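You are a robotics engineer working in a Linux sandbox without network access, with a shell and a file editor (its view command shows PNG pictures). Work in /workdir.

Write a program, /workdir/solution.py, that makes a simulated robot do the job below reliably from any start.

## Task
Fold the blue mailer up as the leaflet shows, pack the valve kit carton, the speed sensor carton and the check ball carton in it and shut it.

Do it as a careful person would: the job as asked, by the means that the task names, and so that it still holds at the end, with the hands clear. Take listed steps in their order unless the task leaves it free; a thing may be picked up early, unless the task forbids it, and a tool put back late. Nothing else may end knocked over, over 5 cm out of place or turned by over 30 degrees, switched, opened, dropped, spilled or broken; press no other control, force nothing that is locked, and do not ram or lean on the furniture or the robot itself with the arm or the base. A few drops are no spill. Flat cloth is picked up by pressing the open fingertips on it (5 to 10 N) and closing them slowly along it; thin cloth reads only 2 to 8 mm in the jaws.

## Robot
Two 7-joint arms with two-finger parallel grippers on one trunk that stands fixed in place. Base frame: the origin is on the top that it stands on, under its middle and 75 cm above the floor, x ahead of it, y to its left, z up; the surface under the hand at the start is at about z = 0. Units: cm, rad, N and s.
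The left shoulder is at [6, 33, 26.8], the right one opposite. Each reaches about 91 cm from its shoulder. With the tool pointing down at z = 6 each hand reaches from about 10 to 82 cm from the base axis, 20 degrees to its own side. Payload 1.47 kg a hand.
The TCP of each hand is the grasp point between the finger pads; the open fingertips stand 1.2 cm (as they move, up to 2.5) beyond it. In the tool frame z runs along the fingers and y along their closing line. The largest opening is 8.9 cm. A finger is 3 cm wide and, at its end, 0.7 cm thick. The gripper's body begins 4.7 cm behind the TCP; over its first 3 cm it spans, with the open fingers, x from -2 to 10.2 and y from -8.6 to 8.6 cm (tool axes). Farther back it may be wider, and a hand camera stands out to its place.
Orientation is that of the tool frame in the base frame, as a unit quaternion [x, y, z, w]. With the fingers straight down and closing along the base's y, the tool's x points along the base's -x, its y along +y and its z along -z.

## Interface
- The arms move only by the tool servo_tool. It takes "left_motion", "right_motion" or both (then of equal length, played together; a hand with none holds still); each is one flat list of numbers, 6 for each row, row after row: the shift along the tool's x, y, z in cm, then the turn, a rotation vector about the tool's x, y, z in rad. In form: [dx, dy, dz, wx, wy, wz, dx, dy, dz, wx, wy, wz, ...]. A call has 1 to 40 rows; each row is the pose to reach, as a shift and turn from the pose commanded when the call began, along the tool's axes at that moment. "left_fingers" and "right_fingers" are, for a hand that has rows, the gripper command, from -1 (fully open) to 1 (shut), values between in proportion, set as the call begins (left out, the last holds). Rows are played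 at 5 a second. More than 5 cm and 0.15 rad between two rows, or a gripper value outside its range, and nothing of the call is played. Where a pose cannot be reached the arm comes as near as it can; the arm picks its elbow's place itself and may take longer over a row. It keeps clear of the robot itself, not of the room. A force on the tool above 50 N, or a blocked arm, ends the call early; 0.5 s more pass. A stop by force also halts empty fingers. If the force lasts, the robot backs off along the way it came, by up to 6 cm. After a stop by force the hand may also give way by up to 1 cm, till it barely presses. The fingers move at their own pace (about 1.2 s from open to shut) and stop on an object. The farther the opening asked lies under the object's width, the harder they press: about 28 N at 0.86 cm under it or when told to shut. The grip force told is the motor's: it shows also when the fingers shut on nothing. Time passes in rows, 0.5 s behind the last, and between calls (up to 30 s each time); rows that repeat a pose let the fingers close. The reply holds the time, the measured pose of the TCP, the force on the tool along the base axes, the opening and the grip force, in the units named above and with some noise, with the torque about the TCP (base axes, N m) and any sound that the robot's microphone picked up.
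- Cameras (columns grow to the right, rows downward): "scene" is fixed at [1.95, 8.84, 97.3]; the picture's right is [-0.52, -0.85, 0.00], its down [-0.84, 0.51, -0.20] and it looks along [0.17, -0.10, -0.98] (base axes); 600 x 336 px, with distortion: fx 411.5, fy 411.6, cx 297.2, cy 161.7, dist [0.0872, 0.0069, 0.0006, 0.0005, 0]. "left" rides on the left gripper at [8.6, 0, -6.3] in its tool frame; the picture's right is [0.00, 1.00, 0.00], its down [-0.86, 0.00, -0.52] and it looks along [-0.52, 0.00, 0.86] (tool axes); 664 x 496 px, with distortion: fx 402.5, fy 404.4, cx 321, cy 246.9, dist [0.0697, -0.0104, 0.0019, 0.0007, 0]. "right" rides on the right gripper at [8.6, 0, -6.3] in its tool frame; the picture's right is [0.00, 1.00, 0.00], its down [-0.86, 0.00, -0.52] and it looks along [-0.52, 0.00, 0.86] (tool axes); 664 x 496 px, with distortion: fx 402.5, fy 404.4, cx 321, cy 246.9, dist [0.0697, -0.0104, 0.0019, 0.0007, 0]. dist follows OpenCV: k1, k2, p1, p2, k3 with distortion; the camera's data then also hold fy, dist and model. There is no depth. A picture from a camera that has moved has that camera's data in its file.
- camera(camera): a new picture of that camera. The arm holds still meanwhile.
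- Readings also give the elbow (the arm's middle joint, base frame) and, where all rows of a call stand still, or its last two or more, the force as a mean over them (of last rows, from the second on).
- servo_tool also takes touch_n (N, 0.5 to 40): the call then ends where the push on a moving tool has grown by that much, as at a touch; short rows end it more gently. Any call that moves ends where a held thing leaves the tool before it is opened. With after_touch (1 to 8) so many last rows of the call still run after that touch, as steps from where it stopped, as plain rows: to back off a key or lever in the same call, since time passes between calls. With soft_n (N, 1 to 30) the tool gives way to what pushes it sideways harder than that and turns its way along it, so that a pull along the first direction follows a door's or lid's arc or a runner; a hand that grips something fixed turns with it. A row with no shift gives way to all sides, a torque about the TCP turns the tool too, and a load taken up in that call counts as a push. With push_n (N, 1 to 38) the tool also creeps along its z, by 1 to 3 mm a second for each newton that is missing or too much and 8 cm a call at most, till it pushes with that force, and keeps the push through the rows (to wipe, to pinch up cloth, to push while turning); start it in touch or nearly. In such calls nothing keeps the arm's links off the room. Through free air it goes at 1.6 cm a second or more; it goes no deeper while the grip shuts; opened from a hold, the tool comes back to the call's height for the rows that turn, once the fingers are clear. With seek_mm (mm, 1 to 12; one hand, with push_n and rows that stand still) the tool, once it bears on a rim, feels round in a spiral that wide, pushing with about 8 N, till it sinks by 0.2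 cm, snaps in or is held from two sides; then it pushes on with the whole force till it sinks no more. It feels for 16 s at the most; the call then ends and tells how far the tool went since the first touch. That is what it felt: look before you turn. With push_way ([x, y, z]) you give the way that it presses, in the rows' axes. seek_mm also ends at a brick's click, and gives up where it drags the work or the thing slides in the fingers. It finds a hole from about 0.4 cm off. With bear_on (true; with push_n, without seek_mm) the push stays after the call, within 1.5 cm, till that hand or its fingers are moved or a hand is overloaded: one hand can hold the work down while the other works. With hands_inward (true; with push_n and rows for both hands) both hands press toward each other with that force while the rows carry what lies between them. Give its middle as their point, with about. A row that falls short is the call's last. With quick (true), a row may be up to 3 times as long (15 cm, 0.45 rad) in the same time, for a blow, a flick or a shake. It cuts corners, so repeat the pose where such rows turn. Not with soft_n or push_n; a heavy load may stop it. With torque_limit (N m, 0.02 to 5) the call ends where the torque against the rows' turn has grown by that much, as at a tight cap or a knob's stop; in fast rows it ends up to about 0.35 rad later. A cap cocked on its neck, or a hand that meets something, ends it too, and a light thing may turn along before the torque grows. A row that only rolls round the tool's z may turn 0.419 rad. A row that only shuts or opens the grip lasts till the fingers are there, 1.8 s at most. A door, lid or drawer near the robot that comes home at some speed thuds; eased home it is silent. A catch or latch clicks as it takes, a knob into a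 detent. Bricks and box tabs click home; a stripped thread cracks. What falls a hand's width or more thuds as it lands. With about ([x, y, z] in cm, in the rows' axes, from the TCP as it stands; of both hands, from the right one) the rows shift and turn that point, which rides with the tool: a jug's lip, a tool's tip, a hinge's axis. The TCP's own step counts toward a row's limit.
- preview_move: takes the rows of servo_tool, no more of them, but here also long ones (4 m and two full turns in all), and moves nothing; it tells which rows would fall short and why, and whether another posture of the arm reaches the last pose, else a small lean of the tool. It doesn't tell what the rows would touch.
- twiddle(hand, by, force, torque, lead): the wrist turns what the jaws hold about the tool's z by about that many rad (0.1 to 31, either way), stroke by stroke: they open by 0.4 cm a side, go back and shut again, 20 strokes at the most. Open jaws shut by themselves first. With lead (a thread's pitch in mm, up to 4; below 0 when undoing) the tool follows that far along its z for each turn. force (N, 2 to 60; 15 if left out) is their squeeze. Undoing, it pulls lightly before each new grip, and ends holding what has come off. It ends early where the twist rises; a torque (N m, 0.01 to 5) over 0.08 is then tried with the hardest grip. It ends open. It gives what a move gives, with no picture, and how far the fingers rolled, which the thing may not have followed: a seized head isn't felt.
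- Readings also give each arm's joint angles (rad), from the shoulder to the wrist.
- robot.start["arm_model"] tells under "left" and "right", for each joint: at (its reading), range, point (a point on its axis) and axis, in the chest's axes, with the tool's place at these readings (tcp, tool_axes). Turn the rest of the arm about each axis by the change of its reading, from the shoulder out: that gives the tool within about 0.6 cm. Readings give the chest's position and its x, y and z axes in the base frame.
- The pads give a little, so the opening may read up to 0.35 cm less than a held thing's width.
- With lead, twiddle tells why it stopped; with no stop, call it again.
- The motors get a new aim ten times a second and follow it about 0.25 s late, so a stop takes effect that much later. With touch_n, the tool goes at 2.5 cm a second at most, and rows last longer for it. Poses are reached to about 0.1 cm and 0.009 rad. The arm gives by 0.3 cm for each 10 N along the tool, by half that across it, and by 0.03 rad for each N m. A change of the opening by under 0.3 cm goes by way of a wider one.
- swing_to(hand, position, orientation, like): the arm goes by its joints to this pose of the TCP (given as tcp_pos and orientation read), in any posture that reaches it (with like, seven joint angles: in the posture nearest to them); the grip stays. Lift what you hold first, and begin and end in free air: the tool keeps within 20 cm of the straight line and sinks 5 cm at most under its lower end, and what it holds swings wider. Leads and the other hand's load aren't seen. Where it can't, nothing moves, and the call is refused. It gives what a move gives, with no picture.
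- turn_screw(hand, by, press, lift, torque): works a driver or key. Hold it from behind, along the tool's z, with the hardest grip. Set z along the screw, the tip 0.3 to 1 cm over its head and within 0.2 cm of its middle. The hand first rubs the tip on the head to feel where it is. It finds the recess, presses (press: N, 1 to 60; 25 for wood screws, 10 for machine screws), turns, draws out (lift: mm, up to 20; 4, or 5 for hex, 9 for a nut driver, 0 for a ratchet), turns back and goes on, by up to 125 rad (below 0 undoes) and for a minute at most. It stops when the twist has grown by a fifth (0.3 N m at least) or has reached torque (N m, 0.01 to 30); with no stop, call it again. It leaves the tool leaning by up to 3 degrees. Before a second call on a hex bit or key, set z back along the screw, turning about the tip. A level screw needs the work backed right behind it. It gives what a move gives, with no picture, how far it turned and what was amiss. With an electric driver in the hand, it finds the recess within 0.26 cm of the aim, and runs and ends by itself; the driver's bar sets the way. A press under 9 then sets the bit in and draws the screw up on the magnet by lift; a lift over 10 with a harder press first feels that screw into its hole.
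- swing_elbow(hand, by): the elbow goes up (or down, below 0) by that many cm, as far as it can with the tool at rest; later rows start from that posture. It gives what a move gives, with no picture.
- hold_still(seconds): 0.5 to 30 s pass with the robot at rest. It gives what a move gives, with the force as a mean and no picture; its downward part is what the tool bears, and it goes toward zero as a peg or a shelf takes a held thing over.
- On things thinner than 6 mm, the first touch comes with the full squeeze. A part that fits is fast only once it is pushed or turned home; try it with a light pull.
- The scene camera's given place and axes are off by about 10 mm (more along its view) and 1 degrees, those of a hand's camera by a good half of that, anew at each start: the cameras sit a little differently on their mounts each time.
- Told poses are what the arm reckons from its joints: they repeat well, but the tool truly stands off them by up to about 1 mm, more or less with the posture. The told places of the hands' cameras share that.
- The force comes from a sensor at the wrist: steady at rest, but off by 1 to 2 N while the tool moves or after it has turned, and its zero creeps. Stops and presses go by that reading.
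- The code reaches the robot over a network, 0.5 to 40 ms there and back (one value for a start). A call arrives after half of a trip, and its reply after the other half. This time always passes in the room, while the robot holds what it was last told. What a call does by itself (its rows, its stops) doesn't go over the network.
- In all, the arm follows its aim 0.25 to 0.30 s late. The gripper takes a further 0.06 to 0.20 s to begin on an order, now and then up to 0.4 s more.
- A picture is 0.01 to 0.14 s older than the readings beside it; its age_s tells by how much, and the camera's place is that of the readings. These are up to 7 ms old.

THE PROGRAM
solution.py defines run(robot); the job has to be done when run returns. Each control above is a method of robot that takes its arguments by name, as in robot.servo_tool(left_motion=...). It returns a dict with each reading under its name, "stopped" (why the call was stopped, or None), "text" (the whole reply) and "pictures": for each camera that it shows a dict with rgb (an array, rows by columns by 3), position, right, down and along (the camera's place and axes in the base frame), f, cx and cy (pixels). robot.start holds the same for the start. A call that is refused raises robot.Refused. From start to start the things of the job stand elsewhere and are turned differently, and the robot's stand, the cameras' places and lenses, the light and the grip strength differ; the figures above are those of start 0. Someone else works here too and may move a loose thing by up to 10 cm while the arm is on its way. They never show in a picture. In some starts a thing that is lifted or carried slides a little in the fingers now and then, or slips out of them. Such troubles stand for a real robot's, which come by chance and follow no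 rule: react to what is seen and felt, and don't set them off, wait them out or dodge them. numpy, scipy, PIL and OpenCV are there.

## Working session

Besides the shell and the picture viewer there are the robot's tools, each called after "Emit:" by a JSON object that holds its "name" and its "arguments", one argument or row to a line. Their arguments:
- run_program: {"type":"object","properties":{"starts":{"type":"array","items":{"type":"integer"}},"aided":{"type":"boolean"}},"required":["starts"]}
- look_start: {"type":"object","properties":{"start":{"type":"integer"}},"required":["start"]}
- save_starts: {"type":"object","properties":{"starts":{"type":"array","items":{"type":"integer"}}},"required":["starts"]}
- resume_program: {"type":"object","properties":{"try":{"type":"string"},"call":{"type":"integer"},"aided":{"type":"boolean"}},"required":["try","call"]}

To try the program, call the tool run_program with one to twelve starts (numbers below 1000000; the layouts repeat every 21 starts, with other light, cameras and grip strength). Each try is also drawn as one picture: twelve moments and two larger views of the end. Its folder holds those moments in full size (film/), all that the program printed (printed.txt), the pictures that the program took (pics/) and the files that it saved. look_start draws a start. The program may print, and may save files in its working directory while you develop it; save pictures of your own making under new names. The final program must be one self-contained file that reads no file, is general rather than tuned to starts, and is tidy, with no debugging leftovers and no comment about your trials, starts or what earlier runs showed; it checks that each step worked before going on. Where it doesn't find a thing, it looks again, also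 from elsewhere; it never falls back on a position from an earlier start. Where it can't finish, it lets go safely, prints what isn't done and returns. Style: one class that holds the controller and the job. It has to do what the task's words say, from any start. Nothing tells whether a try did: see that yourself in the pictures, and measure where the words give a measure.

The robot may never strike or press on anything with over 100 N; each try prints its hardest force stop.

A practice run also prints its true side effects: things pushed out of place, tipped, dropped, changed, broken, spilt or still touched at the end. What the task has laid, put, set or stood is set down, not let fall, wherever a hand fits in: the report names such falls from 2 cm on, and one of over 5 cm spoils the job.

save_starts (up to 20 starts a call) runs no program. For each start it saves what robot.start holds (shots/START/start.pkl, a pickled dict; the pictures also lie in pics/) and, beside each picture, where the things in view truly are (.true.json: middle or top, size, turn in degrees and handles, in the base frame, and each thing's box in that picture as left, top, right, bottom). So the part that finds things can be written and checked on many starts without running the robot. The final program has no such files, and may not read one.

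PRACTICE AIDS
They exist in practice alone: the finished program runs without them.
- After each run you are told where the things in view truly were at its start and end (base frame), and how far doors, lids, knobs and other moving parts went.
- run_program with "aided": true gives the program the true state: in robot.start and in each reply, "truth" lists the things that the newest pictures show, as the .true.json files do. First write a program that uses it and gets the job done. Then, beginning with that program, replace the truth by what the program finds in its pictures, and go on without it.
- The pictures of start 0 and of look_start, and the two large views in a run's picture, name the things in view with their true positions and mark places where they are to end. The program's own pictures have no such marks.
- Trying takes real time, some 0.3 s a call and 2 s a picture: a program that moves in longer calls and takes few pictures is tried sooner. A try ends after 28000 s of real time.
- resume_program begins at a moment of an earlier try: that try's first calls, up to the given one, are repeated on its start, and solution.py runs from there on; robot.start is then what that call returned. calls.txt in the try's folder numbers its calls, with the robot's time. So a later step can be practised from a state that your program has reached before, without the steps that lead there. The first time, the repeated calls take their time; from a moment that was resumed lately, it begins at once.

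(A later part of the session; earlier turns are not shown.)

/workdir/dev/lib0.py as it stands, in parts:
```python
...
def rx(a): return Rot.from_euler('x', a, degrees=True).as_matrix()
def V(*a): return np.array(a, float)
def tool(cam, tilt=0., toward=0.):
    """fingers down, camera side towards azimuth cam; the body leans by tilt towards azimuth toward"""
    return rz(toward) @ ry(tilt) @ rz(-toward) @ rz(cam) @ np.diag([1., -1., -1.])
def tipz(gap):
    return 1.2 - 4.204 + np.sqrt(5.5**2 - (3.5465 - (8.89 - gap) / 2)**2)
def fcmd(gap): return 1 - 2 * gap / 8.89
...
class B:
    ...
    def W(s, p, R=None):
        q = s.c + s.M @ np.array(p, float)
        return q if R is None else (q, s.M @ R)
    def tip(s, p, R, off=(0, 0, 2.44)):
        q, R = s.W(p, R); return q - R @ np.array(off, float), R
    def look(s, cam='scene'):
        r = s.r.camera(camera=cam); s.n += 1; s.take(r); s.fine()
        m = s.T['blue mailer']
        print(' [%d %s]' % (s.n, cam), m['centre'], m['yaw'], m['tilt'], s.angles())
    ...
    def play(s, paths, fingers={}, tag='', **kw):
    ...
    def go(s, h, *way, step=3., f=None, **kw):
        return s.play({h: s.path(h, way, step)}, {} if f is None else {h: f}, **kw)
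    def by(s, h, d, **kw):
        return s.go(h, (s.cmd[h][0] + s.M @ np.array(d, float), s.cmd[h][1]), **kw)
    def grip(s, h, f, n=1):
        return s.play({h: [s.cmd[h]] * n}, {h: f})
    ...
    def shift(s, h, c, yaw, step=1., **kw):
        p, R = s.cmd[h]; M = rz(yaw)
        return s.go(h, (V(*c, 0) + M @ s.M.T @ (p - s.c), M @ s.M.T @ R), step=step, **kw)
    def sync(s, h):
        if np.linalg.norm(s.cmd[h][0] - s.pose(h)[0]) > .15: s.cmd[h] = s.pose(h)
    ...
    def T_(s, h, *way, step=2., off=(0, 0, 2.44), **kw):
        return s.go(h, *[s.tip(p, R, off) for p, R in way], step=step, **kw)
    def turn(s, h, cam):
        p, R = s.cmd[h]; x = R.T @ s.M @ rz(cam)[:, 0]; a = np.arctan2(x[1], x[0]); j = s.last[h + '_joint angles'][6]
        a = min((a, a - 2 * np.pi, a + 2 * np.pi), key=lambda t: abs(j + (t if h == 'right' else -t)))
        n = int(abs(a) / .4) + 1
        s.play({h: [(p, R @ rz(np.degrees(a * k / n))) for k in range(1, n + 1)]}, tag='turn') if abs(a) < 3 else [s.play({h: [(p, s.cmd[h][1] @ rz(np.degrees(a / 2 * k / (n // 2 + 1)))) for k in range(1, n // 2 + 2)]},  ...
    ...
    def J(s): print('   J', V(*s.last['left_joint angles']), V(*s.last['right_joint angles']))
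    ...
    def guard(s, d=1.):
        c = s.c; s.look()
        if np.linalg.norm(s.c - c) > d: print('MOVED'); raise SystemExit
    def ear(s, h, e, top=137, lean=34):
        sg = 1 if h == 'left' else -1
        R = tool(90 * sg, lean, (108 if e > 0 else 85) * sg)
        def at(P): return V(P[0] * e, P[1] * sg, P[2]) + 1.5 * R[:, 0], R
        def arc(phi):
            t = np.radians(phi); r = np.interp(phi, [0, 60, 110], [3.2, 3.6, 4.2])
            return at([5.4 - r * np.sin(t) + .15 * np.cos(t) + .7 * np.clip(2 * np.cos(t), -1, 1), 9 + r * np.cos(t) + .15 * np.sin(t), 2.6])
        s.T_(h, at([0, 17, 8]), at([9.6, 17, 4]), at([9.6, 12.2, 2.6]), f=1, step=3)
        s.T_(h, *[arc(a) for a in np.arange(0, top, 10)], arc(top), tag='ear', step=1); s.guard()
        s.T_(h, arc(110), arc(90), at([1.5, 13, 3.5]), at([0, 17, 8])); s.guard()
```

Emit:
{"name": "resume_program", "arguments": {
  "try": "runs/038_start0",
  "call": 75,
  "aided": true
}}

```text
start 0: the program ran to its end; ended at 196 s after 28 calls; force stops 0; side effects: parts mailer front is still touched; picture: runs/041_start0/film.png
truly, at the start (base frame, cm): blue mailer middle [13.0, -0.9, 0.2], turned -92.0 degrees; valve kit carton middle [23.6, 23.8, 0.9], turned -110.0 degrees; blue mailer inside top [13.4, -0.9, 0.3], turned -92.0 degrees; speed sensor carton middle [32.5, -20.9, 0.9], turned 63.0 degrees; check ball carton middle [23.1, -22.9, 0.8], turned 168.0 degrees; leaflet middle [51.6, 3.6, 13.3], turned -95.0 degrees; blue mailer left lid wing middle [30.3, 9.1, 0.2], turned to 0.0 degrees (shut 90.0, open 0.0); blue mailer tuck flap middle [38.0, -1.7, 0.2], turned to 0.0 degrees (shut 90.0, open 0.0); blue mailer lid middle [29.9, -1.4, 0.2], turned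 to 0.0 degrees (shut 90.0, open 0.0); blue mailer left back ear middle [21.8, 10.2, 0.2], turned to -0.0 degrees (shut 90.0, open 0.0); blue mailer back wall middle [21.6, -1.2, 0.2], turned to -0.0 degrees (shut 90.0, open 0.0); blue mailer right lid wing middle [29.6, -11.9, 0.2], turned to 0.0 degrees (shut 90.0, open 0.0); blue mailer right back ear middle [21.0, -12.5, 0.2], turned to -0.0 degrees (shut 90.0, open 0.0); blue mailer left outer wall middle [13.4, 11.6, 0.2], turned to 0.0 degrees (shut 90.0, open 0.0); blue mailer left wall top middle [13.5, 15.1, 0.2], turned to -0.0 degrees (shut 90.0, open 0.0); blue mailer left inner wall middle [13.6, 18.5, 0.2], turned to -0.0 degrees (shut 90.0, open 0.0)
truly, at the end (base frame, cm): blue mailer middle [24.6, 1.4, 0.2], turned -88.0 degrees; valve kit carton middle [33.0, 33.0, 0.9], turned 179.0 degrees; blue mailer inside top [25.0, 1.4, 0.3], turned -88.0 degrees; speed sensor carton middle [37.9, -29.9, 0.9], turned 0.0 degrees; blue mailer front wall middle [19.2, 1.2, 3.3], turned to 89.8 degrees (shut 90.0, open 0.0); blue mailer right front ear middle [18.2, -9.8, 3.2], turned to -34.1 degrees (shut 90.0, open 0.0); blue mailer right outer wall middle [25.0, -11.1, 0.2], turned to 0.0 degrees (shut 90.0, open 0.0); blue mailer back wall middle [30.4, 1.6, 3.3], turned to 83.5 degrees (shut 90.0, open 0.0); blue mailer right wall top middle [25.1, -14.6, 0.2], turned to -0.4 degrees (shut 90.0, open 0.0); blue mailer right back ear middle [31.2, -9.7, 3.1], turned to -12.8 degrees (shut 90.0, open 0.0); blue mailer lid middle [31.2, 1.6, 11.6], turned to 1.2 degrees (shut 90.0, open 0.0); blue mailer right lid wing middle [31.6, -8.9, 11.7], turned to 0.3 degrees (shut 90.0, open 0.0); blue mailer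 right inner wall middle [25.2, -18.0, 0.2], turned to 0.3 degrees (shut 90.0, open 0.0); blue mailer left front ear middle [17.5, 12.1, 3.2], turned to -34.1 degrees (shut 90.0, open 0.0); blue mailer left outer wall middle [24.2, 13.9, 0.2], turned to 0.0 degrees (shut 90.0, open 0.0); blue mailer tuck flap middle [31.8, 1.6, 19.6], turned to 4.2 degrees (shut 90.0, open 0.0)
truly, parts that move: blue mailer left lid wing turns from 90 (shut) to 0 (open) degrees: 0 at the start, 0 to 0.1 on the way, 0.1 at the end; blue mailer tuck flap turns from 90 (shut) to 0 (open) degrees: 0 at the start, 0 to 5.1 on the way, 4.2 at the end; blue mailer lid turns from 90 (shut) to 0 (open) degrees: 0 at the start, -0.4 to 1.5 on the way, 1.2 at the end; blue mailer left back ear turns from 90 (shut) to 0 (open) degrees: -0 at the start, -32 to -0 on the way, -12.8 at the end; blue mailer back wall turns from 90 (shut) to 0 (open) degrees: -0 at the start, -0 to 148.7 on the way, 83.5 at the end; blue mailer right lid wing turns from 90 (shut) to 0 (open) degrees: 0 at the start, 0 to 0.4 on the way, 0.3 at the end; blue mailer right back ear turns from 90 (shut) to 0 (open) degrees: -0 at the start, -32 to 0.2 on the way, -12.8 at the end; blue mailer left outer wall turns from 90 (shut) to 0 (open) degrees: 0 at the start, 0 to 0.6 on the way, 0 at the end
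```

```bash
cd /workdir; dev/l "cut -c1-230"; tail -1 $(ls -d runs/*|tail -1)/calls.txt
```

```text
/workdir/runs/041_start0
09:27:11
 [1 scene] [24.4, 1.3, 0.2] -87.0 0 flap 5, back 56, front 26
6 press r tip [  0.1  -20.27   0.21] err [ 0.08  0.03 -0.3 ] F [-3.31 -7.06 25.3 ] gap 8.53 
8 plough l tip [-2.84 -5.01  4.28] err [-0.08 -0.02  0.04] F [-1.82 -0.42  2.1 ] gap 0.0 
 [9 scene] [24.8, 1.3, 0.2] -88.0 0 front 134
10 press l tip [-1.44 -5.02  2.2 ] err [-0.3  -0.02  1.36] F [-4.19  0.52  5.8 ] gap 0.0 stopped in row 31 (left hand): the force on the tool changed by as muc
 [11 scene] [25.1, 1.4, 0.2] -89.0 0 Rfront ear -71, front 160, Lfront ear -71
 [14 scene] [25.1, 1.4, 0.2] -89.0 0 front 90, Rfront ear -34, Lfront ear -34
16 push l tip [ 2.03 -5.01  4.24] err [ 0.08 -0.    0.  ] F [ 2.2  -0.24  0.9 ] gap 0.0 
 [17 scene] [25.0, 1.4, 0.2] -89.0 0 back 135
18 press l tip [ 1.17 -5.17  3.06] err [ 0.8  -0.16  2.13] F [1.85 1.96 6.3 ] gap 0.0 stopped in row 30 (left hand): the force on the tool changed by as muc
 [19 scene] [24.9, 1.4, 0.2] -88.0 0 back 149, Rback ear -32, front 85, Lback ear -32
 [22 scene] [24.9, 1.4, 0.2] -88.0 0 Rback ear -13, back 84, Lback ear -13
27 pinch r tip [-5.68 -5.04  2.46] err [-0.18 -0.04 -0.04] F [ 0.1 -0.1  0.2] gap 0.28 
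 [28 scene] [24.6, 1.4, 0.2] -88.0 0 front 90
   J [ 0.73 -0.94 -0.11  2.6  -0.09  1.49  2.28] [ 1.02 -0.11  0.13  2.78  0.03  0.47  2.65]
103 195.8 s camera
```

```bash
cd /workdir; sed -i 's/at(\[9.6, 17, 4\]), at(\[9.6, 12.2, 2.6\])/at([10.5, 17, 4]), at([10.5, 11.6, 2.6])/' dev/lib0.py
dev/x <<'EOF'
def run(robot):
    b = B(robot); b.look(); b.loud = 1
    b.T_('left', ([0, 19, 12], tool(90, 10, 100)), ([0, 18, 8], tool(90, 34, 100))); b.J()
    b.ear('left', 1); b.J()
    b.ear('left', -1); b.J()
    b.look('left')
EOF
```

```text
(no output)
```

Emit:
{"name": "resume_program", "arguments": {
  "try": "runs/041_start0",
  "call": 103,
  "aided": true
}}

```text
start 0: the program ran to its end; ended at 199 s after 3 calls; force stops 0; side effects: parts mailer front is still touched; picture: runs/042_start0/film.png
truly, at the start (base frame, cm): blue mailer middle [13.0, -0.9, 0.2], turned -92.0 degrees; valve kit carton middle [23.6, 23.8, 0.9], turned -110.0 degrees; blue mailer inside top [13.4, -0.9, 0.3], turned -92.0 degrees; speed sensor carton middle [32.5, -20.9, 0.9], turned 63.0 degrees; check ball carton middle [23.1, -22.9, 0.8], turned 168.0 degrees; leaflet middle [51.6, 3.6, 13.3], turned -95.0 degrees; blue mailer left lid wing middle [30.3, 9.1, 0.2], turned to 0.0 degrees (shut 90.0, open 0.0); blue mailer tuck flap middle [38.0, -1.7, 0.2], turned to 0.0 degrees (shut 90.0, open 0.0); blue mailer lid middle [29.9, -1.4, 0.2], turned to 0.0 degrees (shut 90.0, open 0.0); blue mailer left back ear middle [21.8, 10.2, 0.2], turned to -0.0 degrees (shut 90.0, open 0.0); blue mailer back wall middle [21.6, -1.2, 0.2], turned to -0.0 degrees (shut 90.0, open 0.0); blue mailer right lid wing middle [29.6, -11.9, 0.2], turned to 0.0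 degrees (shut 90.0, open 0.0); blue mailer right back ear middle [21.0, -12.5, 0.2], turned to -0.0 degrees (shut 90.0, open 0.0); blue mailer left outer wall middle [13.4, 11.6, 0.2], turned to 0.0 degrees (shut 90.0, open 0.0); blue mailer left wall top middle [13.5, 15.1, 0.2], turned to -0.0 degrees (shut 90.0, open 0.0); blue mailer left inner wall middle [13.6, 18.5, 0.2], turned to -0.0 degrees (shut 90.0, open 0.0)
truly, at the end (base frame, cm): blue mailer middle [24.6, 1.4, 0.2], turned -88.0 degrees; valve kit carton middle [33.0, 33.0, 0.9], turned 179.0 degrees; blue mailer inside top [25.0, 1.4, 0.3], turned -88.0 degrees; speed sensor carton middle [37.9, -29.9, 0.9], turned 0.0 degrees; blue mailer front wall middle [19.2, 1.2, 3.3], turned to 89.9 degrees (shut 90.0, open 0.0); blue mailer right front ear middle [18.2, -9.8, 3.2], turned to -34.1 degrees (shut 90.0, open 0.0); blue mailer right outer wall middle [25.0, -11.1, 0.2], turned to 0.0 degrees (shut 90.0, open 0.0); blue mailer left lid wing middle [31.2, 12.1, 11.6], turned to 0.1 degrees (shut 90.0, open 0.0); blue mailer left inner wall middle [23.9, 20.8, 0.2], turned to -0.0 degrees (shut 90.0, open 0.0); blue mailer left wall top middle [24.1, 17.3, 0.2], turned to 0.0 degrees (shut 90.0, open 0.0); blue mailer back wall middle [30.4, 1.6, 3.3], turned to 82.1 degrees (shut 90.0, open 0.0); blue mailer right wall top middle [25.1, -14.6, 0.2], turned to -0.4 degrees (shut 90.0, open 0.0); blue mailer left outer wall middle [24.2, 13.9, 0.2], turned to 0.0 degrees (shut 90.0, open 0.0); blue mailer right back ear middle [31.3, -9.7, 3.1], turned to -12.8 degrees (shut 90.0, open 0.0); blue mailer left back ear middle [30.6, 12.9, 3.1], turned to -12.8 degrees (shut 90.0, open 0.0); blue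 mailer left front ear middle [17.5, 12.1, 3.2], turned to -34.1 degrees (shut 90.0, open 0.0)
truly, parts that move: blue mailer left lid wing turns from 90 (shut) to 0 (open) degrees: 0 at the start, 0 to 0.1 on the way, 0.1 at the end; blue mailer tuck flap turns from 90 (shut) to 0 (open) degrees: 0 at the start, 0 to 5.1 on the way, 4.2 at the end; blue mailer lid turns from 90 (shut) to 0 (open) degrees: 0 at the start, -0.4 to 1.5 on the way, 1.2 at the end; blue mailer left back ear turns from 90 (shut) to 0 (open) degrees: -0 at the start, -32 to -0 on the way, -12.8 at the end; blue mailer back wall turns from 90 (shut) to 0 (open) degrees: -0 at the start, -0 to 148.7 on the way, 82.1 at the end; blue mailer right lid wing turns from 90 (shut) to 0 (open) degrees: 0 at the start, 0 to 0.4 on the way, 0.3 at the end; blue mailer right back ear turns from 90 (shut) to 0 (open) degrees: -0 at the start, -32 to 0.2 on the way, -12.8 at the end; blue mailer left outer wall turns from 90 (shut) to 0 (open) degrees: 0 at the start, 0 to 0.6 on the way, 0 at the end
```

```bash
cd /workdir; dev/l "cut -c1-230"; tail -1 $(ls -d runs/*|tail -1)/calls.txt; python3 dev/m.py - 3 0.8 all
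```

```text
/workdir/runs/042_start0
09:29:14
 [1 scene] [24.6, 1.4, 0.2] -88.0 0 front 90, Rfront ear -34, back 84, Rback ear -13, Lfront ear -34, flap 4
2  l tip [ 0.03 18.32  9.55] err [ 0.1  -0.02  1.73] F [ 0.09 -0.2   0.  ] gap 0.0 
    > left hand out of reach, approached as far as the arm can: row 10 (row 10: joint 2, 4 at its end (1 is at the shoulder); short by 0.6 cm and 0.052 rad)
   J [ 0.98 -2.01 -1.38  3.16 -1.21  1.6   2.63] [ 1.02 -0.11  0.13  2.78  0.03  0.47  2.65]
 [3 scene] [24.6, 1.4, 0.2] -88.0 0 Lback ear -13
106 198.9 s camera
runs/042_start0 3 (1440, 268)
```

View /workdir/tmp/m.png

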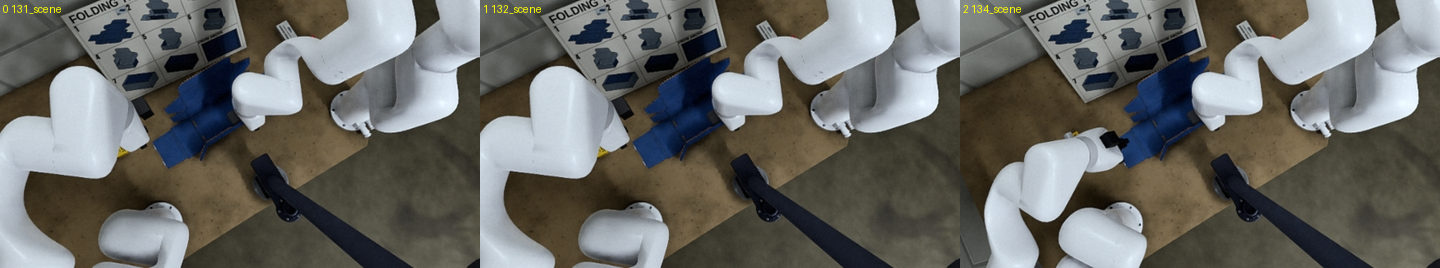

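```bash
cd /workdir; cat >> dev/lib0.py <<'EOF'
    def ear(s, h, e, top=137):
        sg = 1 if h == 'left' else -1
        R = tool(90 * sg, 34, 108 * sg) if e > 0 else tool(90 * sg)
        z = 2.6 if e > 0 else 3.2
        def at(P, R=R): return V(P[0] * e, P[1] * sg, P[2]) + 1.5 * R[:, 0], R
        def arc(phi):
            t = np.radians(phi); r = np.interp(phi, [0, 60, 110], [3.2, 3.6, 4.2])
            return at([5.4 - r * np.sin(t) + .15 * np.cos(t) + .7 * np.clip(2 * np.cos(t), -1, 1), 9 + r * np.cos(t) + .15 * np.sin(t), z])
        if e > 0: s.T_(h, at([8, 19, 10], tool(90 * sg)), at([10.5, 16, 5], tool(90 * sg, 17, 85 * sg)), at([10.5, 14, 3], tool(90 * sg, 34, 95 * sg)), at([10.5, 11.6, z]), f=1, step=3)
        else: s.T_(h, at([10.5, 11.6, 9]), at([10.5, 11.6, z]), f=1, step=3)
        s.J()
        s.T_(h, *[arc(a) for a in np.arange(0, top, 10)], arc(top), tag='ear', step=1); s.guard(); s.J()
        s.T_(h, arc(110), arc(90), at([1.5, 13, 3.5]))
        if e > 0: s.T_(h, at([1.5, 15, 5], tool(90 * sg, 30, 85 * sg)), at([0, 18, 7], tool(90 * sg, 15, 70 * sg)), at([-2, 19, 9], tool(90 * sg)))
        else: s.T_(h, at([1.5, 17, 9]))
        s.guard()
EOF
dev/x <<'EOF'
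def run(robot):
    b = B(robot); b.look(); 
    b.shift('right', (25, -5), 0); b.look(); b.loud = 1
    b.ear('left', 1); b.J()
    b.ear('left', -1, 132); b.J()
    b.look('left')
EOF
```

```text
(no output)
```

Emit:
{"name": "resume_program", "arguments": {
  "try": "runs/041_start0",
  "call": 103,
  "aided": true
}}

```text
start 0: the program ran to its end; ended at 219 s after 16 calls; force stops 0; side effects: parts mailer front is still touched; picture: runs/043_start0/film.png
truly, at the start (base frame, cm): blue mailer middle [13.0, -0.9, 0.2], turned -92.0 degrees; valve kit carton middle [23.6, 23.8, 0.9], turned -110.0 degrees; blue mailer inside top [13.4, -0.9, 0.3], turned -92.0 degrees; speed sensor carton middle [32.5, -20.9, 0.9], turned 63.0 degrees; check ball carton middle [23.1, -22.9, 0.8], turned 168.0 degrees; leaflet middle [51.6, 3.6, 13.3], turned -95.0 degrees; blue mailer left lid wing middle [30.3, 9.1, 0.2], turned to 0.0 degrees (shut 90.0, open 0.0); blue mailer tuck flap middle [38.0, -1.7, 0.2], turned to 0.0 degrees (shut 90.0, open 0.0); blue mailer lid middle [29.9, -1.4, 0.2], turned to 0.0 degrees (shut 90.0, open 0.0); blue mailer left back ear middle [21.8, 10.2, 0.2], turned to -0.0 degrees (shut 90.0, open 0.0); blue mailer back wall middle [21.6, -1.2, 0.2], turned to -0.0 degrees (shut 90.0, open 0.0); blue mailer right lid wing middle [29.6, -11.9, 0.2], turned to 0.0 degrees (shut 90.0, open 0.0); blue mailer right back ear middle [21.0, -12.5, 0.2], turned to -0.0 degrees (shut 90.0, open 0.0); blue mailer left outer wall middle [13.4, 11.6, 0.2], turned to 0.0 degrees (shut 90.0, open 0.0); blue mailer left wall top middle [13.5, 15.1, 0.2], turned to -0.0 degrees (shut 90.0, open 0.0); blue mailer left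 inner wall middle [13.6, 18.5, 0.2], turned to -0.0 degrees (shut 90.0, open 0.0)
truly, at the end (base frame, cm): blue mailer middle [25.0, -5.0, 0.2], turned -90.0 degrees; blue mailer inside top [25.4, -5.0, 0.3], turned -90.0 degrees; speed sensor carton middle [37.9, -29.9, 0.9], turned 0.0 degrees; blue mailer front wall middle [19.6, -5.0, 3.3], turned to 89.9 degrees (shut 90.0, open 0.0); blue mailer right front ear middle [18.2, -16.0, 3.2], turned to -34.1 degrees (shut 90.0, open 0.0); blue mailer right outer wall middle [25.0, -17.5, 0.2], turned to 0.1 degrees (shut 90.0, open 0.0); blue mailer left inner wall middle [25.1, 14.4, 0.2], turned to -0.0 degrees (shut 90.0, open 0.0); blue mailer left wall top middle [25.1, 11.0, 0.2], turned to 0.0 degrees (shut 90.0, open 0.0); blue mailer left front ear middle [21.8, 5.0, 3.2], turned to 66.0 degrees (shut 90.0, open 0.0); blue mailer left lid wing middle [32.4, 5.5, 11.6], turned to 0.1 degrees (shut 90.0, open 0.0); blue mailer back wall middle [31.0, -5.0, 3.3], turned to 79.9 degrees (shut 90.0, open 0.0); blue mailer left back ear middle [28.8, 4.9, 3.5], turned to 65.8 degrees (shut 90.0, open 0.0); blue mailer left outer wall middle [25.0, 7.5, 0.2], turned to 0.0 degrees (shut 90.0, open 0.0); blue mailer right back ear middle [31.4, -16.4, 3.0], turned to -12.8 degrees (shut 90.0, open 0.0); blue mailer lid middle [32.3, -5.0, 11.5], turned to 1.0 degrees (shut 90.0, open 0.0); blue mailer right lid wing middle [32.3, -15.6, 11.6], turned to 0.3 degrees (shut 90.0, open 0.0)
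truly, parts that move: blue mailer left lid wing turns from 90 (shut) to 0 (open) degrees: 0 at the start, 0 to 0.1 on the way, 0.1 at the end; blue mailer tuck flap turns from 90 (shut) to 0 (open) degrees: 0 at the start, 0 to 4.2 on the way, 4.2 at the end; blue mailer lid turns from 90 (shut) to 0 (open) degrees: 0 at the start, 0 to 1.2 on the way, 1 at the end; blue mailer left back ear turns from 90 (shut) to 0 (open) degrees: -0 at the start, -12.8 to 131.5 on the way, 65.8 at the end; blue mailer back wall turns from 90 (shut) to 0 (open) degrees: -0 at the start, -0 to 86.9 on the way, 79.9 at the end; blue mailer right lid wing turns from 90 (shut) to 0 (open) degrees: 0 at the start, 0 to 0.3 on the way, 0.3 at the end; blue mailer right back ear turns from 90 (shut) to 0 (open) degrees: -0 at the start, -12.8 to -0 on the way, -12.8 at the end; blue mailer left outer wall turns from 90 (shut) to 0 (open) degrees: 0 at the start, 0 to 0 on the way, 0 at the end
```

```bash
cd /workdir; dev/l "cut -c1-230"; tail -1 $(ls -d runs/*|tail -1)/calls.txt; python3 dev/m.py - 3 0.8 2:
```

```text
/workdir/runs/043_start0
09:30:50
 [1 scene] [24.6, 1.4, 0.2] -88.0 0 front 90, Rfront ear -34, back 84, Lfront ear -34, flap 4, Lback ear -13
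 [3 scene] [25.0, -5.0, 0.2] -90.0 0 
4  l tip [10.56 12.83  1.85] err [-0.   -0.06  0.03] F [ 0.3 -0.3  0.1] gap 0.0 
   J [ 1.13  0.05 -0.46  2.69  1.86  0.35  0.45] [ 0.97 -0.3   0.08  2.96  0.05  0.48  2.58]
5 ear l tip [1.67 7.27 1.84] err [-0.12 -0.04  0.02] F [-0.5  0.5  0.3] gap 0.0 
 [6 scene] [25.0, -5.0, 0.2] -90.0 0 Lback ear 132, back 87
   J [ 1.25  0.01 -0.23  2.71  2.4   0.2   0.22] [ 0.97 -0.3   0.08  2.96  0.05  0.48  2.58]
7  l tip [ 1.49 14.24  2.73] err [-0.07 -0.04  0.01] F [-0.3 -0.1 -0.1] gap 0.0 
8  l tip [-2.02 20.58  9.03] err [-0.01  0.08  0.01] F [-0.   0.1 -0.2] gap 0.0 
 [9 scene] [25.0, -5.0, 0.2] -90.0 0 back 81, Rback ear -13, Lback ear 66
   J [ 0.64 -0.67  0.18  2.96  0.15  0.85  2.25] [ 0.97 -0.3   0.08  2.96  0.05  0.48  2.58]
10  l tip [-10.57  13.14   3.3 ] err [-0.06  0.04  0.08] F [-0.1  0.1 -0.5] gap 0.0 
   J [ 0.82 -0.39  0.52  2.96  0.37  0.56  2.55] [ 0.97 -0.3   0.08  2.96  0.05  0.48  2.58]
11 ear l tip [-1.53  7.8   3.29] err [-0.04 -0.    0.07] F [ 0.5  0.5 -0.4] gap 0.0 
 [12 scene] [25.0, -5.0, 0.2] -90.0 0 Lfront ear 131
   J [ 0.57 -0.06  0.48  2.68  0.07  0.52  2.56] [ 0.97 -0.3   0.08  2.96  0.05  0.48  2.58]
13  l tip [-1.52 14.47  3.56] err [-0.01 -0.02  0.04] F [ 0.  -0.4  0.2] gap 0.0 
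14  l tip [-1.52 18.55  8.99] err [-0.01  0.05 -0.03] F [ 0.2 -0.1  0. ] gap 0.0 
 [15 scene] [25.0, -5.0, 0.2] -90.0 0 Lfront ear 66
   J [ 0.61 -0.59  0.26  2.91  0.2   0.82  2.25] [ 0.97 -0.3   0.08  2.96  0.05  0.48  2.58]
 [16 left] [25.0, -5.0, 0.2] -90.0 0 
119 218.7 s camera
runs/043_start0 8 (1593, 792)
```

View /workdir/tmp/m.png

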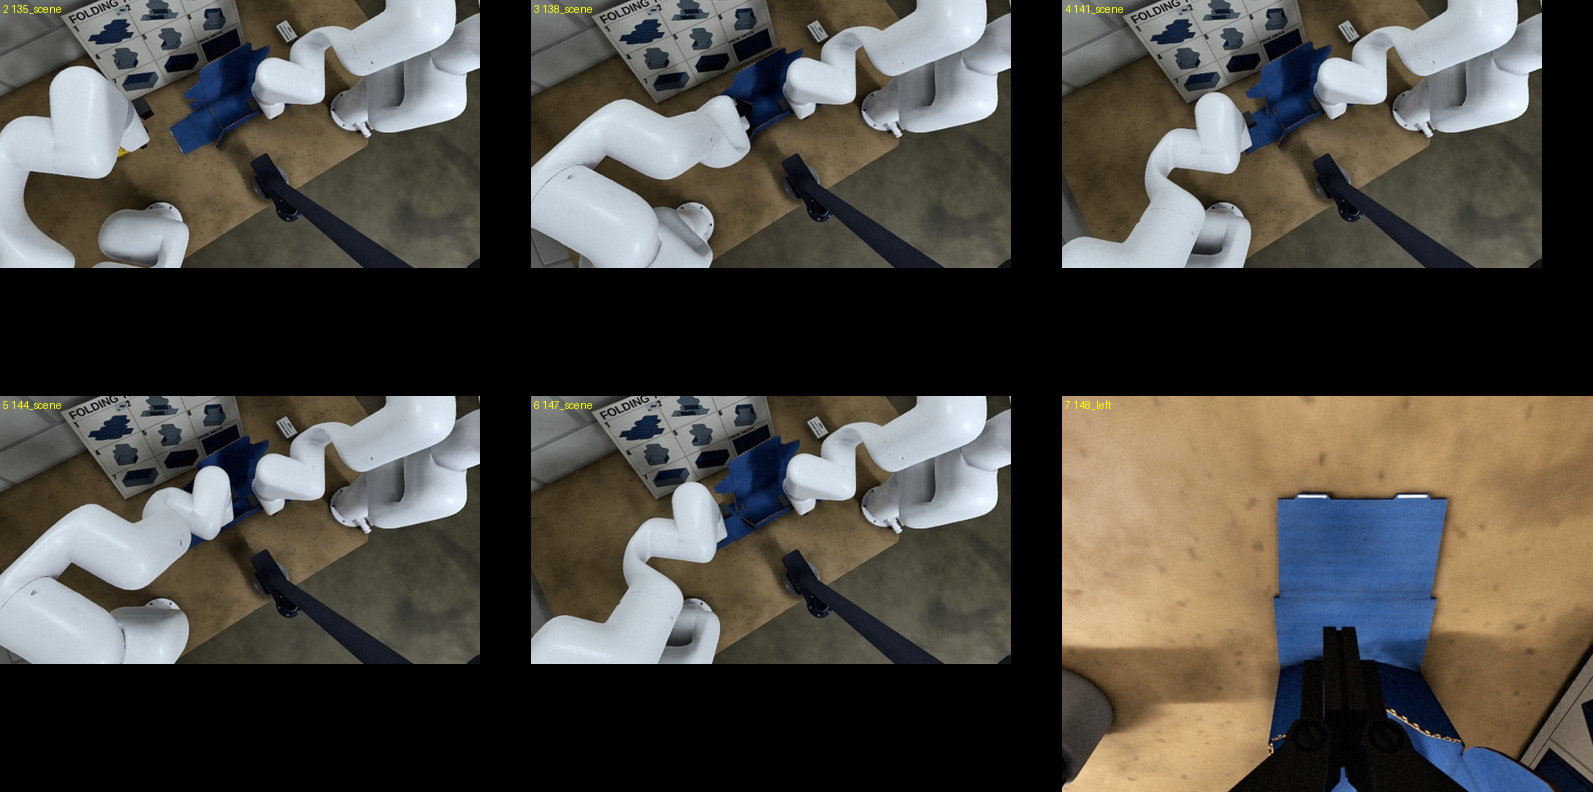

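```bash
cd /workdir
cat >> dev/lib0.py <<'EOF'
    def take_front(s, h):
        sg = 1 if h == 'left' else -1
        s.sync(h); s.T_(h, ([-5.7, 5 * sg, 11], tool(90 * sg)), ([-5.7, 5 * sg, 2.5], tool(90 * sg)), f=fcmd(4)); s.grip(h, 1, 5); s.by(h, [0, 0, 0], tag='pinch'); s.guard()
    def leave(s, h):
        sg = 1 if h == 'left' else -1
        s.grip(h, fcmd(3), 3); s.by(h, [0, 0, 7]); s.T_(h, ([-4, 17 * sg, 12], tool(90 * sg)), step=3)
    def roll(s, h, top=40):
        sg = -1 if h == 'left' else 1
        p, R = s.cmd[h]; o = s.W([0, 9.3 * sg, 0])
        def at(a):
            Q = s.M @ rx(-a * sg) @ s.M.T; return o + Q @ (p - o), Q @ R
        s.play({h: [at(a) for a in np.arange(4, top + 1, 4)]}, tag='roll'); c = s.c, s.M; s.look(); s.c, s.M = c
        s.play({h: [at(a) for a in np.arange(top - 4, -1, -4)]}, tag='roll'); s.look()
EOF
dev/x <<'EOF'
def run(robot):
    b = B(robot); b.look(); 
    b.leave('right'); b.look(); b.take_front('left')
    b.shift('left', (25, 5), 0); b.look()
    b.ear('right', 1); b.ear('right', -1, 132)
    b.T_('right', ([0, -27, 16], tool(-90)))
    b.roll('left'); b.look('right')
EOF
```

```text
(no output)
```

Emit:
{"name": "resume_program", "arguments": {
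  "try": "runs/043_start0",
  "call": 119,
  "aided": true
}}

```text
start 0: the program ran to its end; ended at 260 s after 29 calls; force stops 0; side effects: parts mailer front is still touched; picture: runs/044_start0/film.png
truly, at the start (base frame, cm): blue mailer middle [13.0, -0.9, 0.2], turned -92.0 degrees; valve kit carton middle [23.6, 23.8, 0.9], turned -110.0 degrees; blue mailer inside top [13.4, -0.9, 0.3], turned -92.0 degrees; speed sensor carton middle [32.5, -20.9, 0.9], turned 63.0 degrees; check ball carton middle [23.1, -22.9, 0.8], turned 168.0 degrees; leaflet middle [51.6, 3.6, 13.3], turned -95.0 degrees; blue mailer left lid wing middle [30.3, 9.1, 0.2], turned to 0.0 degrees (shut 90.0, open 0.0); blue mailer tuck flap middle [38.0, -1.7, 0.2], turned to 0.0 degrees (shut 90.0, open 0.0); blue mailer lid middle [29.9, -1.4, 0.2], turned to 0.0 degrees (shut 90.0, open 0.0); blue mailer left back ear middle [21.8, 10.2, 0.2], turned to -0.0 degrees (shut 90.0, open 0.0); blue mailer back wall middle [21.6, -1.2, 0.2], turned to -0.0 degrees (shut 90.0, open 0.0); blue mailer right lid wing middle [29.6, -11.9, 0.2], turned to 0.0 degrees (shut 90.0, open 0.0); blue mailer right back ear middle [21.0, -12.5, 0.2], turned to -0.0 degrees (shut 90.0, open 0.0); blue mailer left outer wall middle [13.4, 11.6, 0.2], turned to 0.0 degrees (shut 90.0, open 0.0); blue mailer left wall top middle [13.5, 15.1, 0.2], turned to -0.0 degrees (shut 90.0, open 0.0); blue mailer left inner wall middle [13.6, 18.5, 0.2], turned to -0.0 degrees (shut 90.0, open 0.0)
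truly, at the end (base frame, cm): blue mailer middle [25.0, 4.7, 0.8], turned -90.0 degrees; valve kit carton middle [33.0, 33.0, 0.9], turned 179.0 degrees; blue mailer inside top [25.4, 4.7, 0.9], turned -90.0 degrees; speed sensor carton middle [37.9, -29.9, 0.9], turned 0.0 degrees; blue mailer front wall middle [19.6, 4.9, 3.9], turned to 89.8 degrees (shut 90.0, open 0.0); blue mailer left front ear middle [21.7, 14.9, 3.1], turned to 65.8 degrees (shut 90.0, open 0.0); blue mailer left outer wall middle [24.9, 17.2, 0.2], turned to 3.8 degrees (shut 90.0, open 0.0); blue mailer left back ear middle [28.9, 14.9, 3.5], turned to 65.6 degrees (shut 90.0, open 0.0); blue mailer back wall middle [31.1, 4.9, 3.8], turned to 77.1 degrees (shut 90.0, open 0.0); blue mailer left wall top middle [24.9, 20.7, 0.2], turned to 0.1 degrees (shut 90.0, open 0.0); blue mailer right front ear middle [21.7, -5.0, 4.4], turned to 65.4 degrees (shut 90.0, open 0.0); blue mailer lid middle [32.9, 5.5, 12.0], turned to 0.7 degrees (shut 90.0, open 0.0); blue mailer left lid wing middle [32.8, 16.0, 11.3], turned to 0.1 degrees (shut 90.0, open 0.0); blue mailer left inner wall middle [24.9, 24.1, 0.2], turned to 0.0 degrees (shut 90.0, open 0.0); blue mailer right inner wall middle [25.0, -14.5, 3.4], turned to 1.2 degrees (shut 90.0, open 0.0); blue mailer right back ear middle [28.9, -5.0, 4.8], turned to 65.8 degrees (shut 90.0, open 0.0)
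truly, parts that move: blue mailer left lid wing turns from 90 (shut) to 0 (open) degrees: 0 at the start, 0 to 0.1 on the way, 0.1 at the end; blue mailer tuck flap turns from 90 (shut) to 0 (open) degrees: 0 at the start, 0 to 4.2 on the way, 4.2 at the end; blue mailer lid turns from 90 (shut) to 0 (open) degrees: 0 at the start, 0 to 1.2 on the way, 0.7 at the end; blue mailer left back ear turns from 90 (shut) to 0 (open) degrees: -0 at the start, -12.8 to 131.5 on the way, 65.6 at the end; blue mailer back wall turns from 90 (shut) to 0 (open) degrees: -0 at the start, -0 to 86.9 on the way, 77.1 at the end; blue mailer right lid wing turns from 90 (shut) to 0 (open) degrees: 0 at the start, 0 to 0.3 on the way, 0.1 at the end; blue mailer right back ear turns from 90 (shut) to 0 (open) degrees: -0 at the start, -12.8 to 131.9 on the way, 65.8 at the end; blue mailer left outer wall turns from 90 (shut) to 0 (open) degrees: 0 at the start, 0 to 3.9 on the way, 3.8 at the end
```

```bash
cd /workdir; dev/l "cut -c1-230"; tail -1 $(ls -d runs/*|tail -1)/calls.txt; python3 dev/m.py - 3 0.8 -3 -2 -1
```

```text
/workdir/runs/044_start0
09:34:06
 [1 scene] [25.0, -5.0, 0.2] -90.0 0 front 90, Rfront ear -34, Lfront ear 66, back 80, Lback ear 66, Rback ear -13
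 [5 scene] [25.0, -5.0, 0.2] -90.0 0 
8 pinch l tip [-5.68  4.92  2.56] err [ 0.02 -0.08  0.06] F [ 0.1  0.2 -0.1] gap 0.28 
 [9 scene] [24.8, -5.0, 0.2] -90.0 0 
 [11 scene] [24.9, 5.0, 0.2] -90.0 0 
   J [ 0.65 -0.33  0.47  2.95  0.31  0.51  2.4 ] [ 1.25  0.05 -0.6   2.7   1.86  0.37  0.45]
13 ear r tip [ 1.77 -7.32  1.84] err [-0.03 -0.01  0.02] F [-0.  -0.3  0.3] gap 0.0 
 [14 scene] [24.9, 5.0, 0.2] -90.0 0 Rback ear 132, back 87
   J [ 0.65 -0.33  0.48  2.95  0.31  0.51  2.41] [ 1.37  0.01 -0.36  2.71  2.42  0.21  0.2 ]
 [17 scene] [24.9, 5.0, 0.2] -90.0 0 back 82, Rback ear 66
   J [ 0.65 -0.33  0.48  2.95  0.31  0.51  2.4 ] [ 0.83 -0.38  0.5   2.95  0.35  0.56  2.57]
19 ear r tip [-1.42 -7.77  3.27] err [0.06 0.04 0.05] F [ 0.8 -0.6  0.7] gap 0.0 
 [20 scene] [24.9, 5.0, 0.2] -90.0 0 Rfront ear 131
   J [ 0.65 -0.33  0.47  2.95  0.31  0.5   2.4 ] [ 0.59 -0.06  0.47  2.68  0.05  0.52  2.57]
 [23 scene] [24.9, 5.0, 0.2] -90.0 0 Rfront ear 66
25 roll l tip [-5.31 -0.12 11.27] err [ 0.07 -0.16  0.17] F [-0.2  0.3  1.6] gap 0.33 
 [26 scene] [25.1, 2.4, 6.2] -89.0 35 front 86, back 78, Rfront ear 78, flap 4, Router 31
27 roll l tip [-5.36  4.91  2.79] err [ 0.01 -0.11  0.29] F [-2.2  -0.69  6.4 ] gap 0.28 
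 [28 scene] [25.0, 4.7, 0.8] -90.0 4 front 90, Louter 4, Rfront ear 65
 [29 right] [25.0, 4.7, 0.8] -90.0 4 
148 259.7 s camera
runs/044_start0 12 (1593, 396)
```

View /workdir/tmp/m.png

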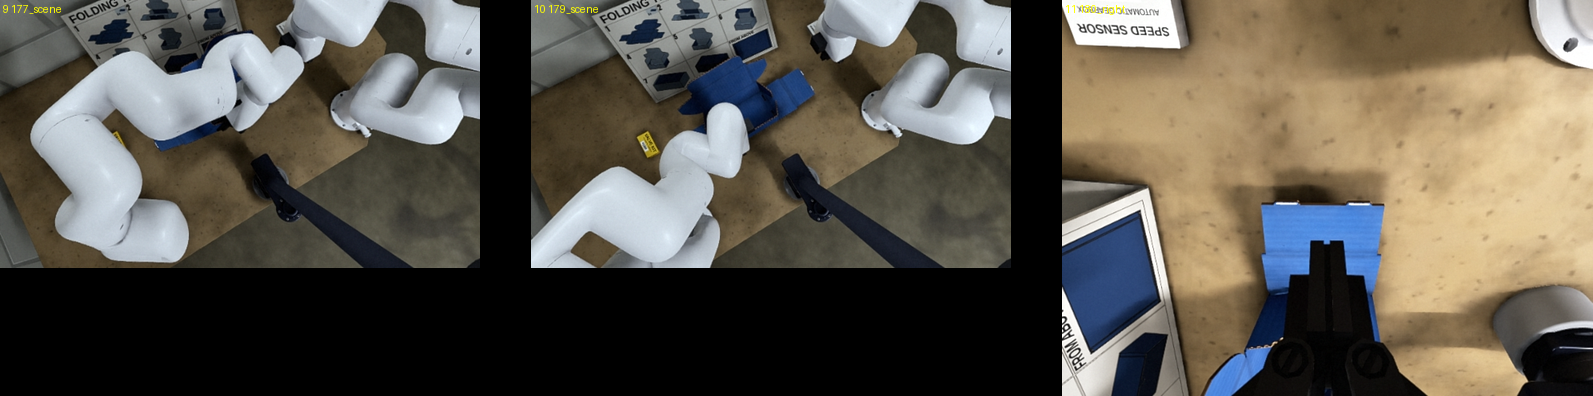

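```bash
cd /workdir; cat >> dev/lib0.py <<'EOF'
    def side(s, h):
        sg = 1 if h == 'left' else -1
        R = tool(180, 6, 180)
        def at(w, z, g=5.8): return s.tip([0, sg * (w + g / 2), z], R, (0, 0, tipz(g)))
        def up(a): t = np.radians(a); return at(10 + 13 * np.cos(t) + .15 * np.sin(t), max(.6, 13 * np.sin(t) - 1.2))
        def over(a, r=4.6):
            t = np.radians(a); return at(10 - .68 * np.sin(t / 2) - r * np.sin(t) + .15 * np.cos(t), 6.5 + .68 * np.cos(t / 2) + r * np.cos(t) + .15 * np.sin(t))
        s.go(h, at(24.1, 7), at(24.1, .6), f=fcmd(5.8)); s.J()
        s.go(h, *[up(a) for a in range(5, 46, 5)], tag='up'); s.guard()
        s.go(h, *[up(a) for a in range(50, 91, 5)], tag='up'); s.guard()
        s.go(h, *[over(a) for a in range(10, 51, 10)], tag='over'); s.guard()
        s.go(h, *[over(a) for a in range(60, 91, 10)], tag='over'); s.guard(); s.look(h)
        s.go(h, at(4.6, 6), at(4.4, 5.3), step=.5, tag='down'); s.guard(); s.look(h); s.J()
        s.go(h, at(4.3, 4.5), step=.5, tag='down'); s.guard()
        s.go(h, at(5.05, 4.5, 4.3), f=fcmd(4.3)); s.grip(h, fcmd(4.3), 2); s.guard()
        s.go(h, at(5.2, 2.6, 4.3), at(6, 1.5, 4.3), at(6.85, 1.2, 4.3), step=.5, tag='down'); s.guard(); s.look(h)
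        s.go(h, at(8.5, 1.2, 1), f=1); s.play({h: [s.cmd[h]] * 5}, tag='shut'); s.guard(); s.look(h)
EOF
dev/x <<'EOF'
def run(robot):
    b = B(robot); b.look(); 
    b.grip('left', fcmd(2.5), 3); b.look(); b.sync('left'); b.T_('left', ([-5.7, 6.3, 2.5], tool(90))); b.grip('left', 1, 4); b.look()
    b.turn('right', 180)
    b.side('right')
    b.grip('right', fcmd(3), 4); b.look()
EOF
```

```text
(no output)
```

Emit:
{"name": "resume_program", "arguments": {
  "try": "runs/044_start0",
  "call": 148,
  "aided": true
}}

```text
start 0: the program ran to its end; ended at 291 s after 35 calls; force stops 0; side effects: parts mailer front is still touched; picture: runs/045_start0/film.png
truly, at the start (base frame, cm): blue mailer middle [13.0, -0.9, 0.2], turned -92.0 degrees; valve kit carton middle [23.6, 23.8, 0.9], turned -110.0 degrees; blue mailer inside top [13.4, -0.9, 0.3], turned -92.0 degrees; speed sensor carton middle [32.5, -20.9, 0.9], turned 63.0 degrees; check ball carton middle [23.1, -22.9, 0.8], turned 168.0 degrees; leaflet middle [51.6, 3.6, 13.3], turned -95.0 degrees; blue mailer left lid wing middle [30.3, 9.1, 0.2], turned to 0.0 degrees (shut 90.0, open 0.0); blue mailer tuck flap middle [38.0, -1.7, 0.2], turned to 0.0 degrees (shut 90.0, open 0.0); blue mailer lid middle [29.9, -1.4, 0.2], turned to 0.0 degrees (shut 90.0, open 0.0); blue mailer left back ear middle [21.8, 10.2, 0.2], turned to -0.0 degrees (shut 90.0, open 0.0); blue mailer back wall middle [21.6, -1.2, 0.2], turned to -0.0 degrees (shut 90.0, open 0.0); blue mailer right lid wing middle [29.6, -11.9, 0.2], turned to 0.0 degrees (shut 90.0, open 0.0); blue mailer right back ear middle [21.0, -12.5, 0.2], turned to -0.0 degrees (shut 90.0, open 0.0); blue mailer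 left outer wall middle [13.4, 11.6, 0.2], turned to 0.0 degrees (shut 90.0, open 0.0); blue mailer left wall top middle [13.5, 15.1, 0.2], turned to -0.0 degrees (shut 90.0, open 0.0); blue mailer left inner wall middle [13.6, 18.5, 0.2], turned to -0.0 degrees (shut 90.0, open 0.0)
truly, at the end (base frame, cm): blue mailer middle [24.8, 4.9, 0.2], turned -89.0 degrees; valve kit carton middle [33.0, 33.0, 0.9], turned 179.0 degrees; blue mailer inside top [25.2, 4.9, 0.3], turned -89.0 degrees; speed sensor carton middle [37.9, -29.9, 0.9], turned 0.0 degrees; check ball carton middle [30.1, -34.9, 0.8], turned -180.0 degrees; blue mailer right front ear middle [21.3, -5.6, 3.2], turned to 50.7 degrees (shut 90.0, open 0.0); blue mailer left front ear middle [21.4, 14.8, 3.2], turned to 65.8 degrees (shut 90.0, open 0.0); blue mailer right back ear middle [29.1, -5.5, 3.5], turned to 53.8 degrees (shut 90.0, open 0.0); blue mailer right outer wall middle [24.9, -7.6, 0.4], turned to 4.4 degrees (shut 90.0, open 0.0); blue mailer front wall middle [19.4, 4.8, 3.3], turned to 90.0 degrees (shut 90.0, open 0.0); blue mailer right wall top middle [24.9, -11.1, 0.7], turned to 4.1 degrees (shut 90.0, open 0.0); blue mailer left outer wall middle [24.6, 17.4, 0.2], turned to 0.3 degrees (shut 90.0, open 0.0); blue mailer left back ear middle [28.6, 14.9, 3.6], turned to 65.6 degrees (shut 90.0, open 0.0); blue mailer right inner wall middle [25.0, -14.5, 1.1], turned to -1.3 degrees (shut 90.0, open 0.0); blue mailer back wall middle [30.9, 5.0, 3.2], turned to 76.7 degrees (shut 90.0, open 0.0); blue mailer right lid wing middle [32.9, -5.5, 11.4], turned to 0.1 degrees (shut 90.0, open 0.0)
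truly, parts that move: blue mailer left lid wing turns from 90 (shut) to 0 (open) degrees: 0 at the start, 0 to 0.1 on the way, 0.1 at the end; blue mailer tuck flap turns from 90 (shut) to 0 (open) degrees: 0 at the start, 0 to 4.2 on the way, 4.2 at the end; blue mailer lid turns from 90 (shut) to 0 (open) degrees: 0 at the start, 0 to 1 on the way, 0.6 at the end; blue mailer left back ear turns from 90 (shut) to 0 (open) degrees: -0 at the start, -0 to 65.8 on the way, 65.6 at the end; blue mailer back wall turns from 90 (shut) to 0 (open) degrees: -0 at the start, -0 to 86.9 on the way, 76.7 at the end; blue mailer right lid wing turns from 90 (shut) to 0 (open) degrees: 0 at the start, 0 to 0.3 on the way, 0.1 at the end; blue mailer right back ear turns from 90 (shut) to 0 (open) degrees: -0 at the start, -12.8 to 131.9 on the way, 53.8 at the end; blue mailer left outer wall turns from 90 (shut) to 0 (open) degrees: 0 at the start, 0 to 3.9 on the way, 0.3 at the end
```

```bash
cd /workdir; dev/l "cut -c1-230"; tail -1 $(ls -d runs/*|tail -1)/calls.txt; python3 dev/m.py - 2 0.8 hand
```

```text
/workdir/runs/045_start0
09:36:44
 [1 scene] [25.0, 4.7, 0.8] -90.0 4 front 90, Lfront ear 66, Louter 4, Lback ear 66, back 77, Rfront ear 65, Rback ear 66
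 [3 scene] [25.0, 4.9, 0.2] -90.0 0 Louter 0, Router 7
 [6 scene] [24.8, 4.9, 0.2] -89.0 0 
7 turn r tip [ -0.09 -26.91  16.04] err [ 0.03 -0.02  0.  ] F [ 0.3 -0.   0. ] gap 0.0 
8 turn r tip [ -0.08 -26.93  16.05] err [ 0.04 -0.03  0.01] F [0.11 0.4  0.5 ] gap 0.0 
   J [ 0.64 -0.37  0.49  2.99  0.36  0.51  2.36] [ 1.47 -1.24 -1.44  3.08 -1.53  1.23 -1.72]
10 up r tip [  0.03 -22.21   7.96] err [ 0.04 -0.02 -0.02] F [0.3 0.2 0.6] gap 5.75 
 [11 scene] [24.8, 4.9, 0.2] -89.0 0 Rwall top 4
12 up r tip [  0.09 -13.1   11.78] err [ 0.09 -0.05 -0.01] F [0.  0.1 0.7] gap 5.75 
 [13 scene] [24.8, 4.9, 0.2] -89.0 0 
14 over r tip [ 0.07 -9.19 10.17] err [ 0.07 -0.   -0.01] F [ 0.3 -0.1  0.9] gap 5.75 
 [15 scene] [24.8, 4.9, 0.2] -89.0 0 
16 over r tip [ 0.08 -7.86  7.17] err [ 0.08 -0.04  0.05] F [0.2 0.1 0.5] gap 5.75 
 [17 scene] [24.8, 4.9, 0.2] -89.0 0 
 [18 right] [24.8, 4.9, 0.2] -89.0 0 
19 down r tip [ 0.09 -7.37  5.3 ] err [ 0.09 -0.07  0.01] F [0.11 0.4  0.6 ] gap 5.75 
 [20 scene] [24.8, 4.9, 0.2] -89.0 0 
 [21 right] [24.8, 4.9, 0.2] -89.0 0 
   J [ 0.64 -0.37  0.49  2.99  0.36  0.51  2.36] [ 2.5  -0.84 -1.46  2.58 -1.17  1.05 -1.26]
22 down r tip [ 0.06 -7.21  4.49] err [ 0.06 -0.01  0.  ] F [0.2 0.3 0.5] gap 5.75 
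 [23 scene] [24.7, 4.9, 0.2] -89.0 0 Rfront ear 63
 [26 scene] [24.8, 4.9, 0.2] -89.0 0 
27 down r tip [ 0.08 -8.99  1.25] err [0.08 0.02 0.06] F [0.21 1.1  0.7 ] gap 4.25 
 [28 scene] [24.7, 4.9, 0.2] -90.0 0 Rfront ear 51, Rback ear 54, Router 4
 [29 right] [24.7, 4.9, 0.2] -90.0 0 
31 shut r tip [ 0.05 -9.02  1.3 ] err [ 0.06 -0.01  0.04] F [0.  0.3 0.7] gap 0.0 
 [32 scene] [24.8, 4.9, 0.2] -89.0 0 
 [33 right] [24.8, 4.9, 0.2] -89.0 0 
 [35 scene] [24.8, 4.9, 0.2] -89.0 0 
183 290.8 s camera
runs/045_start0 18 (1062, 1188)
```

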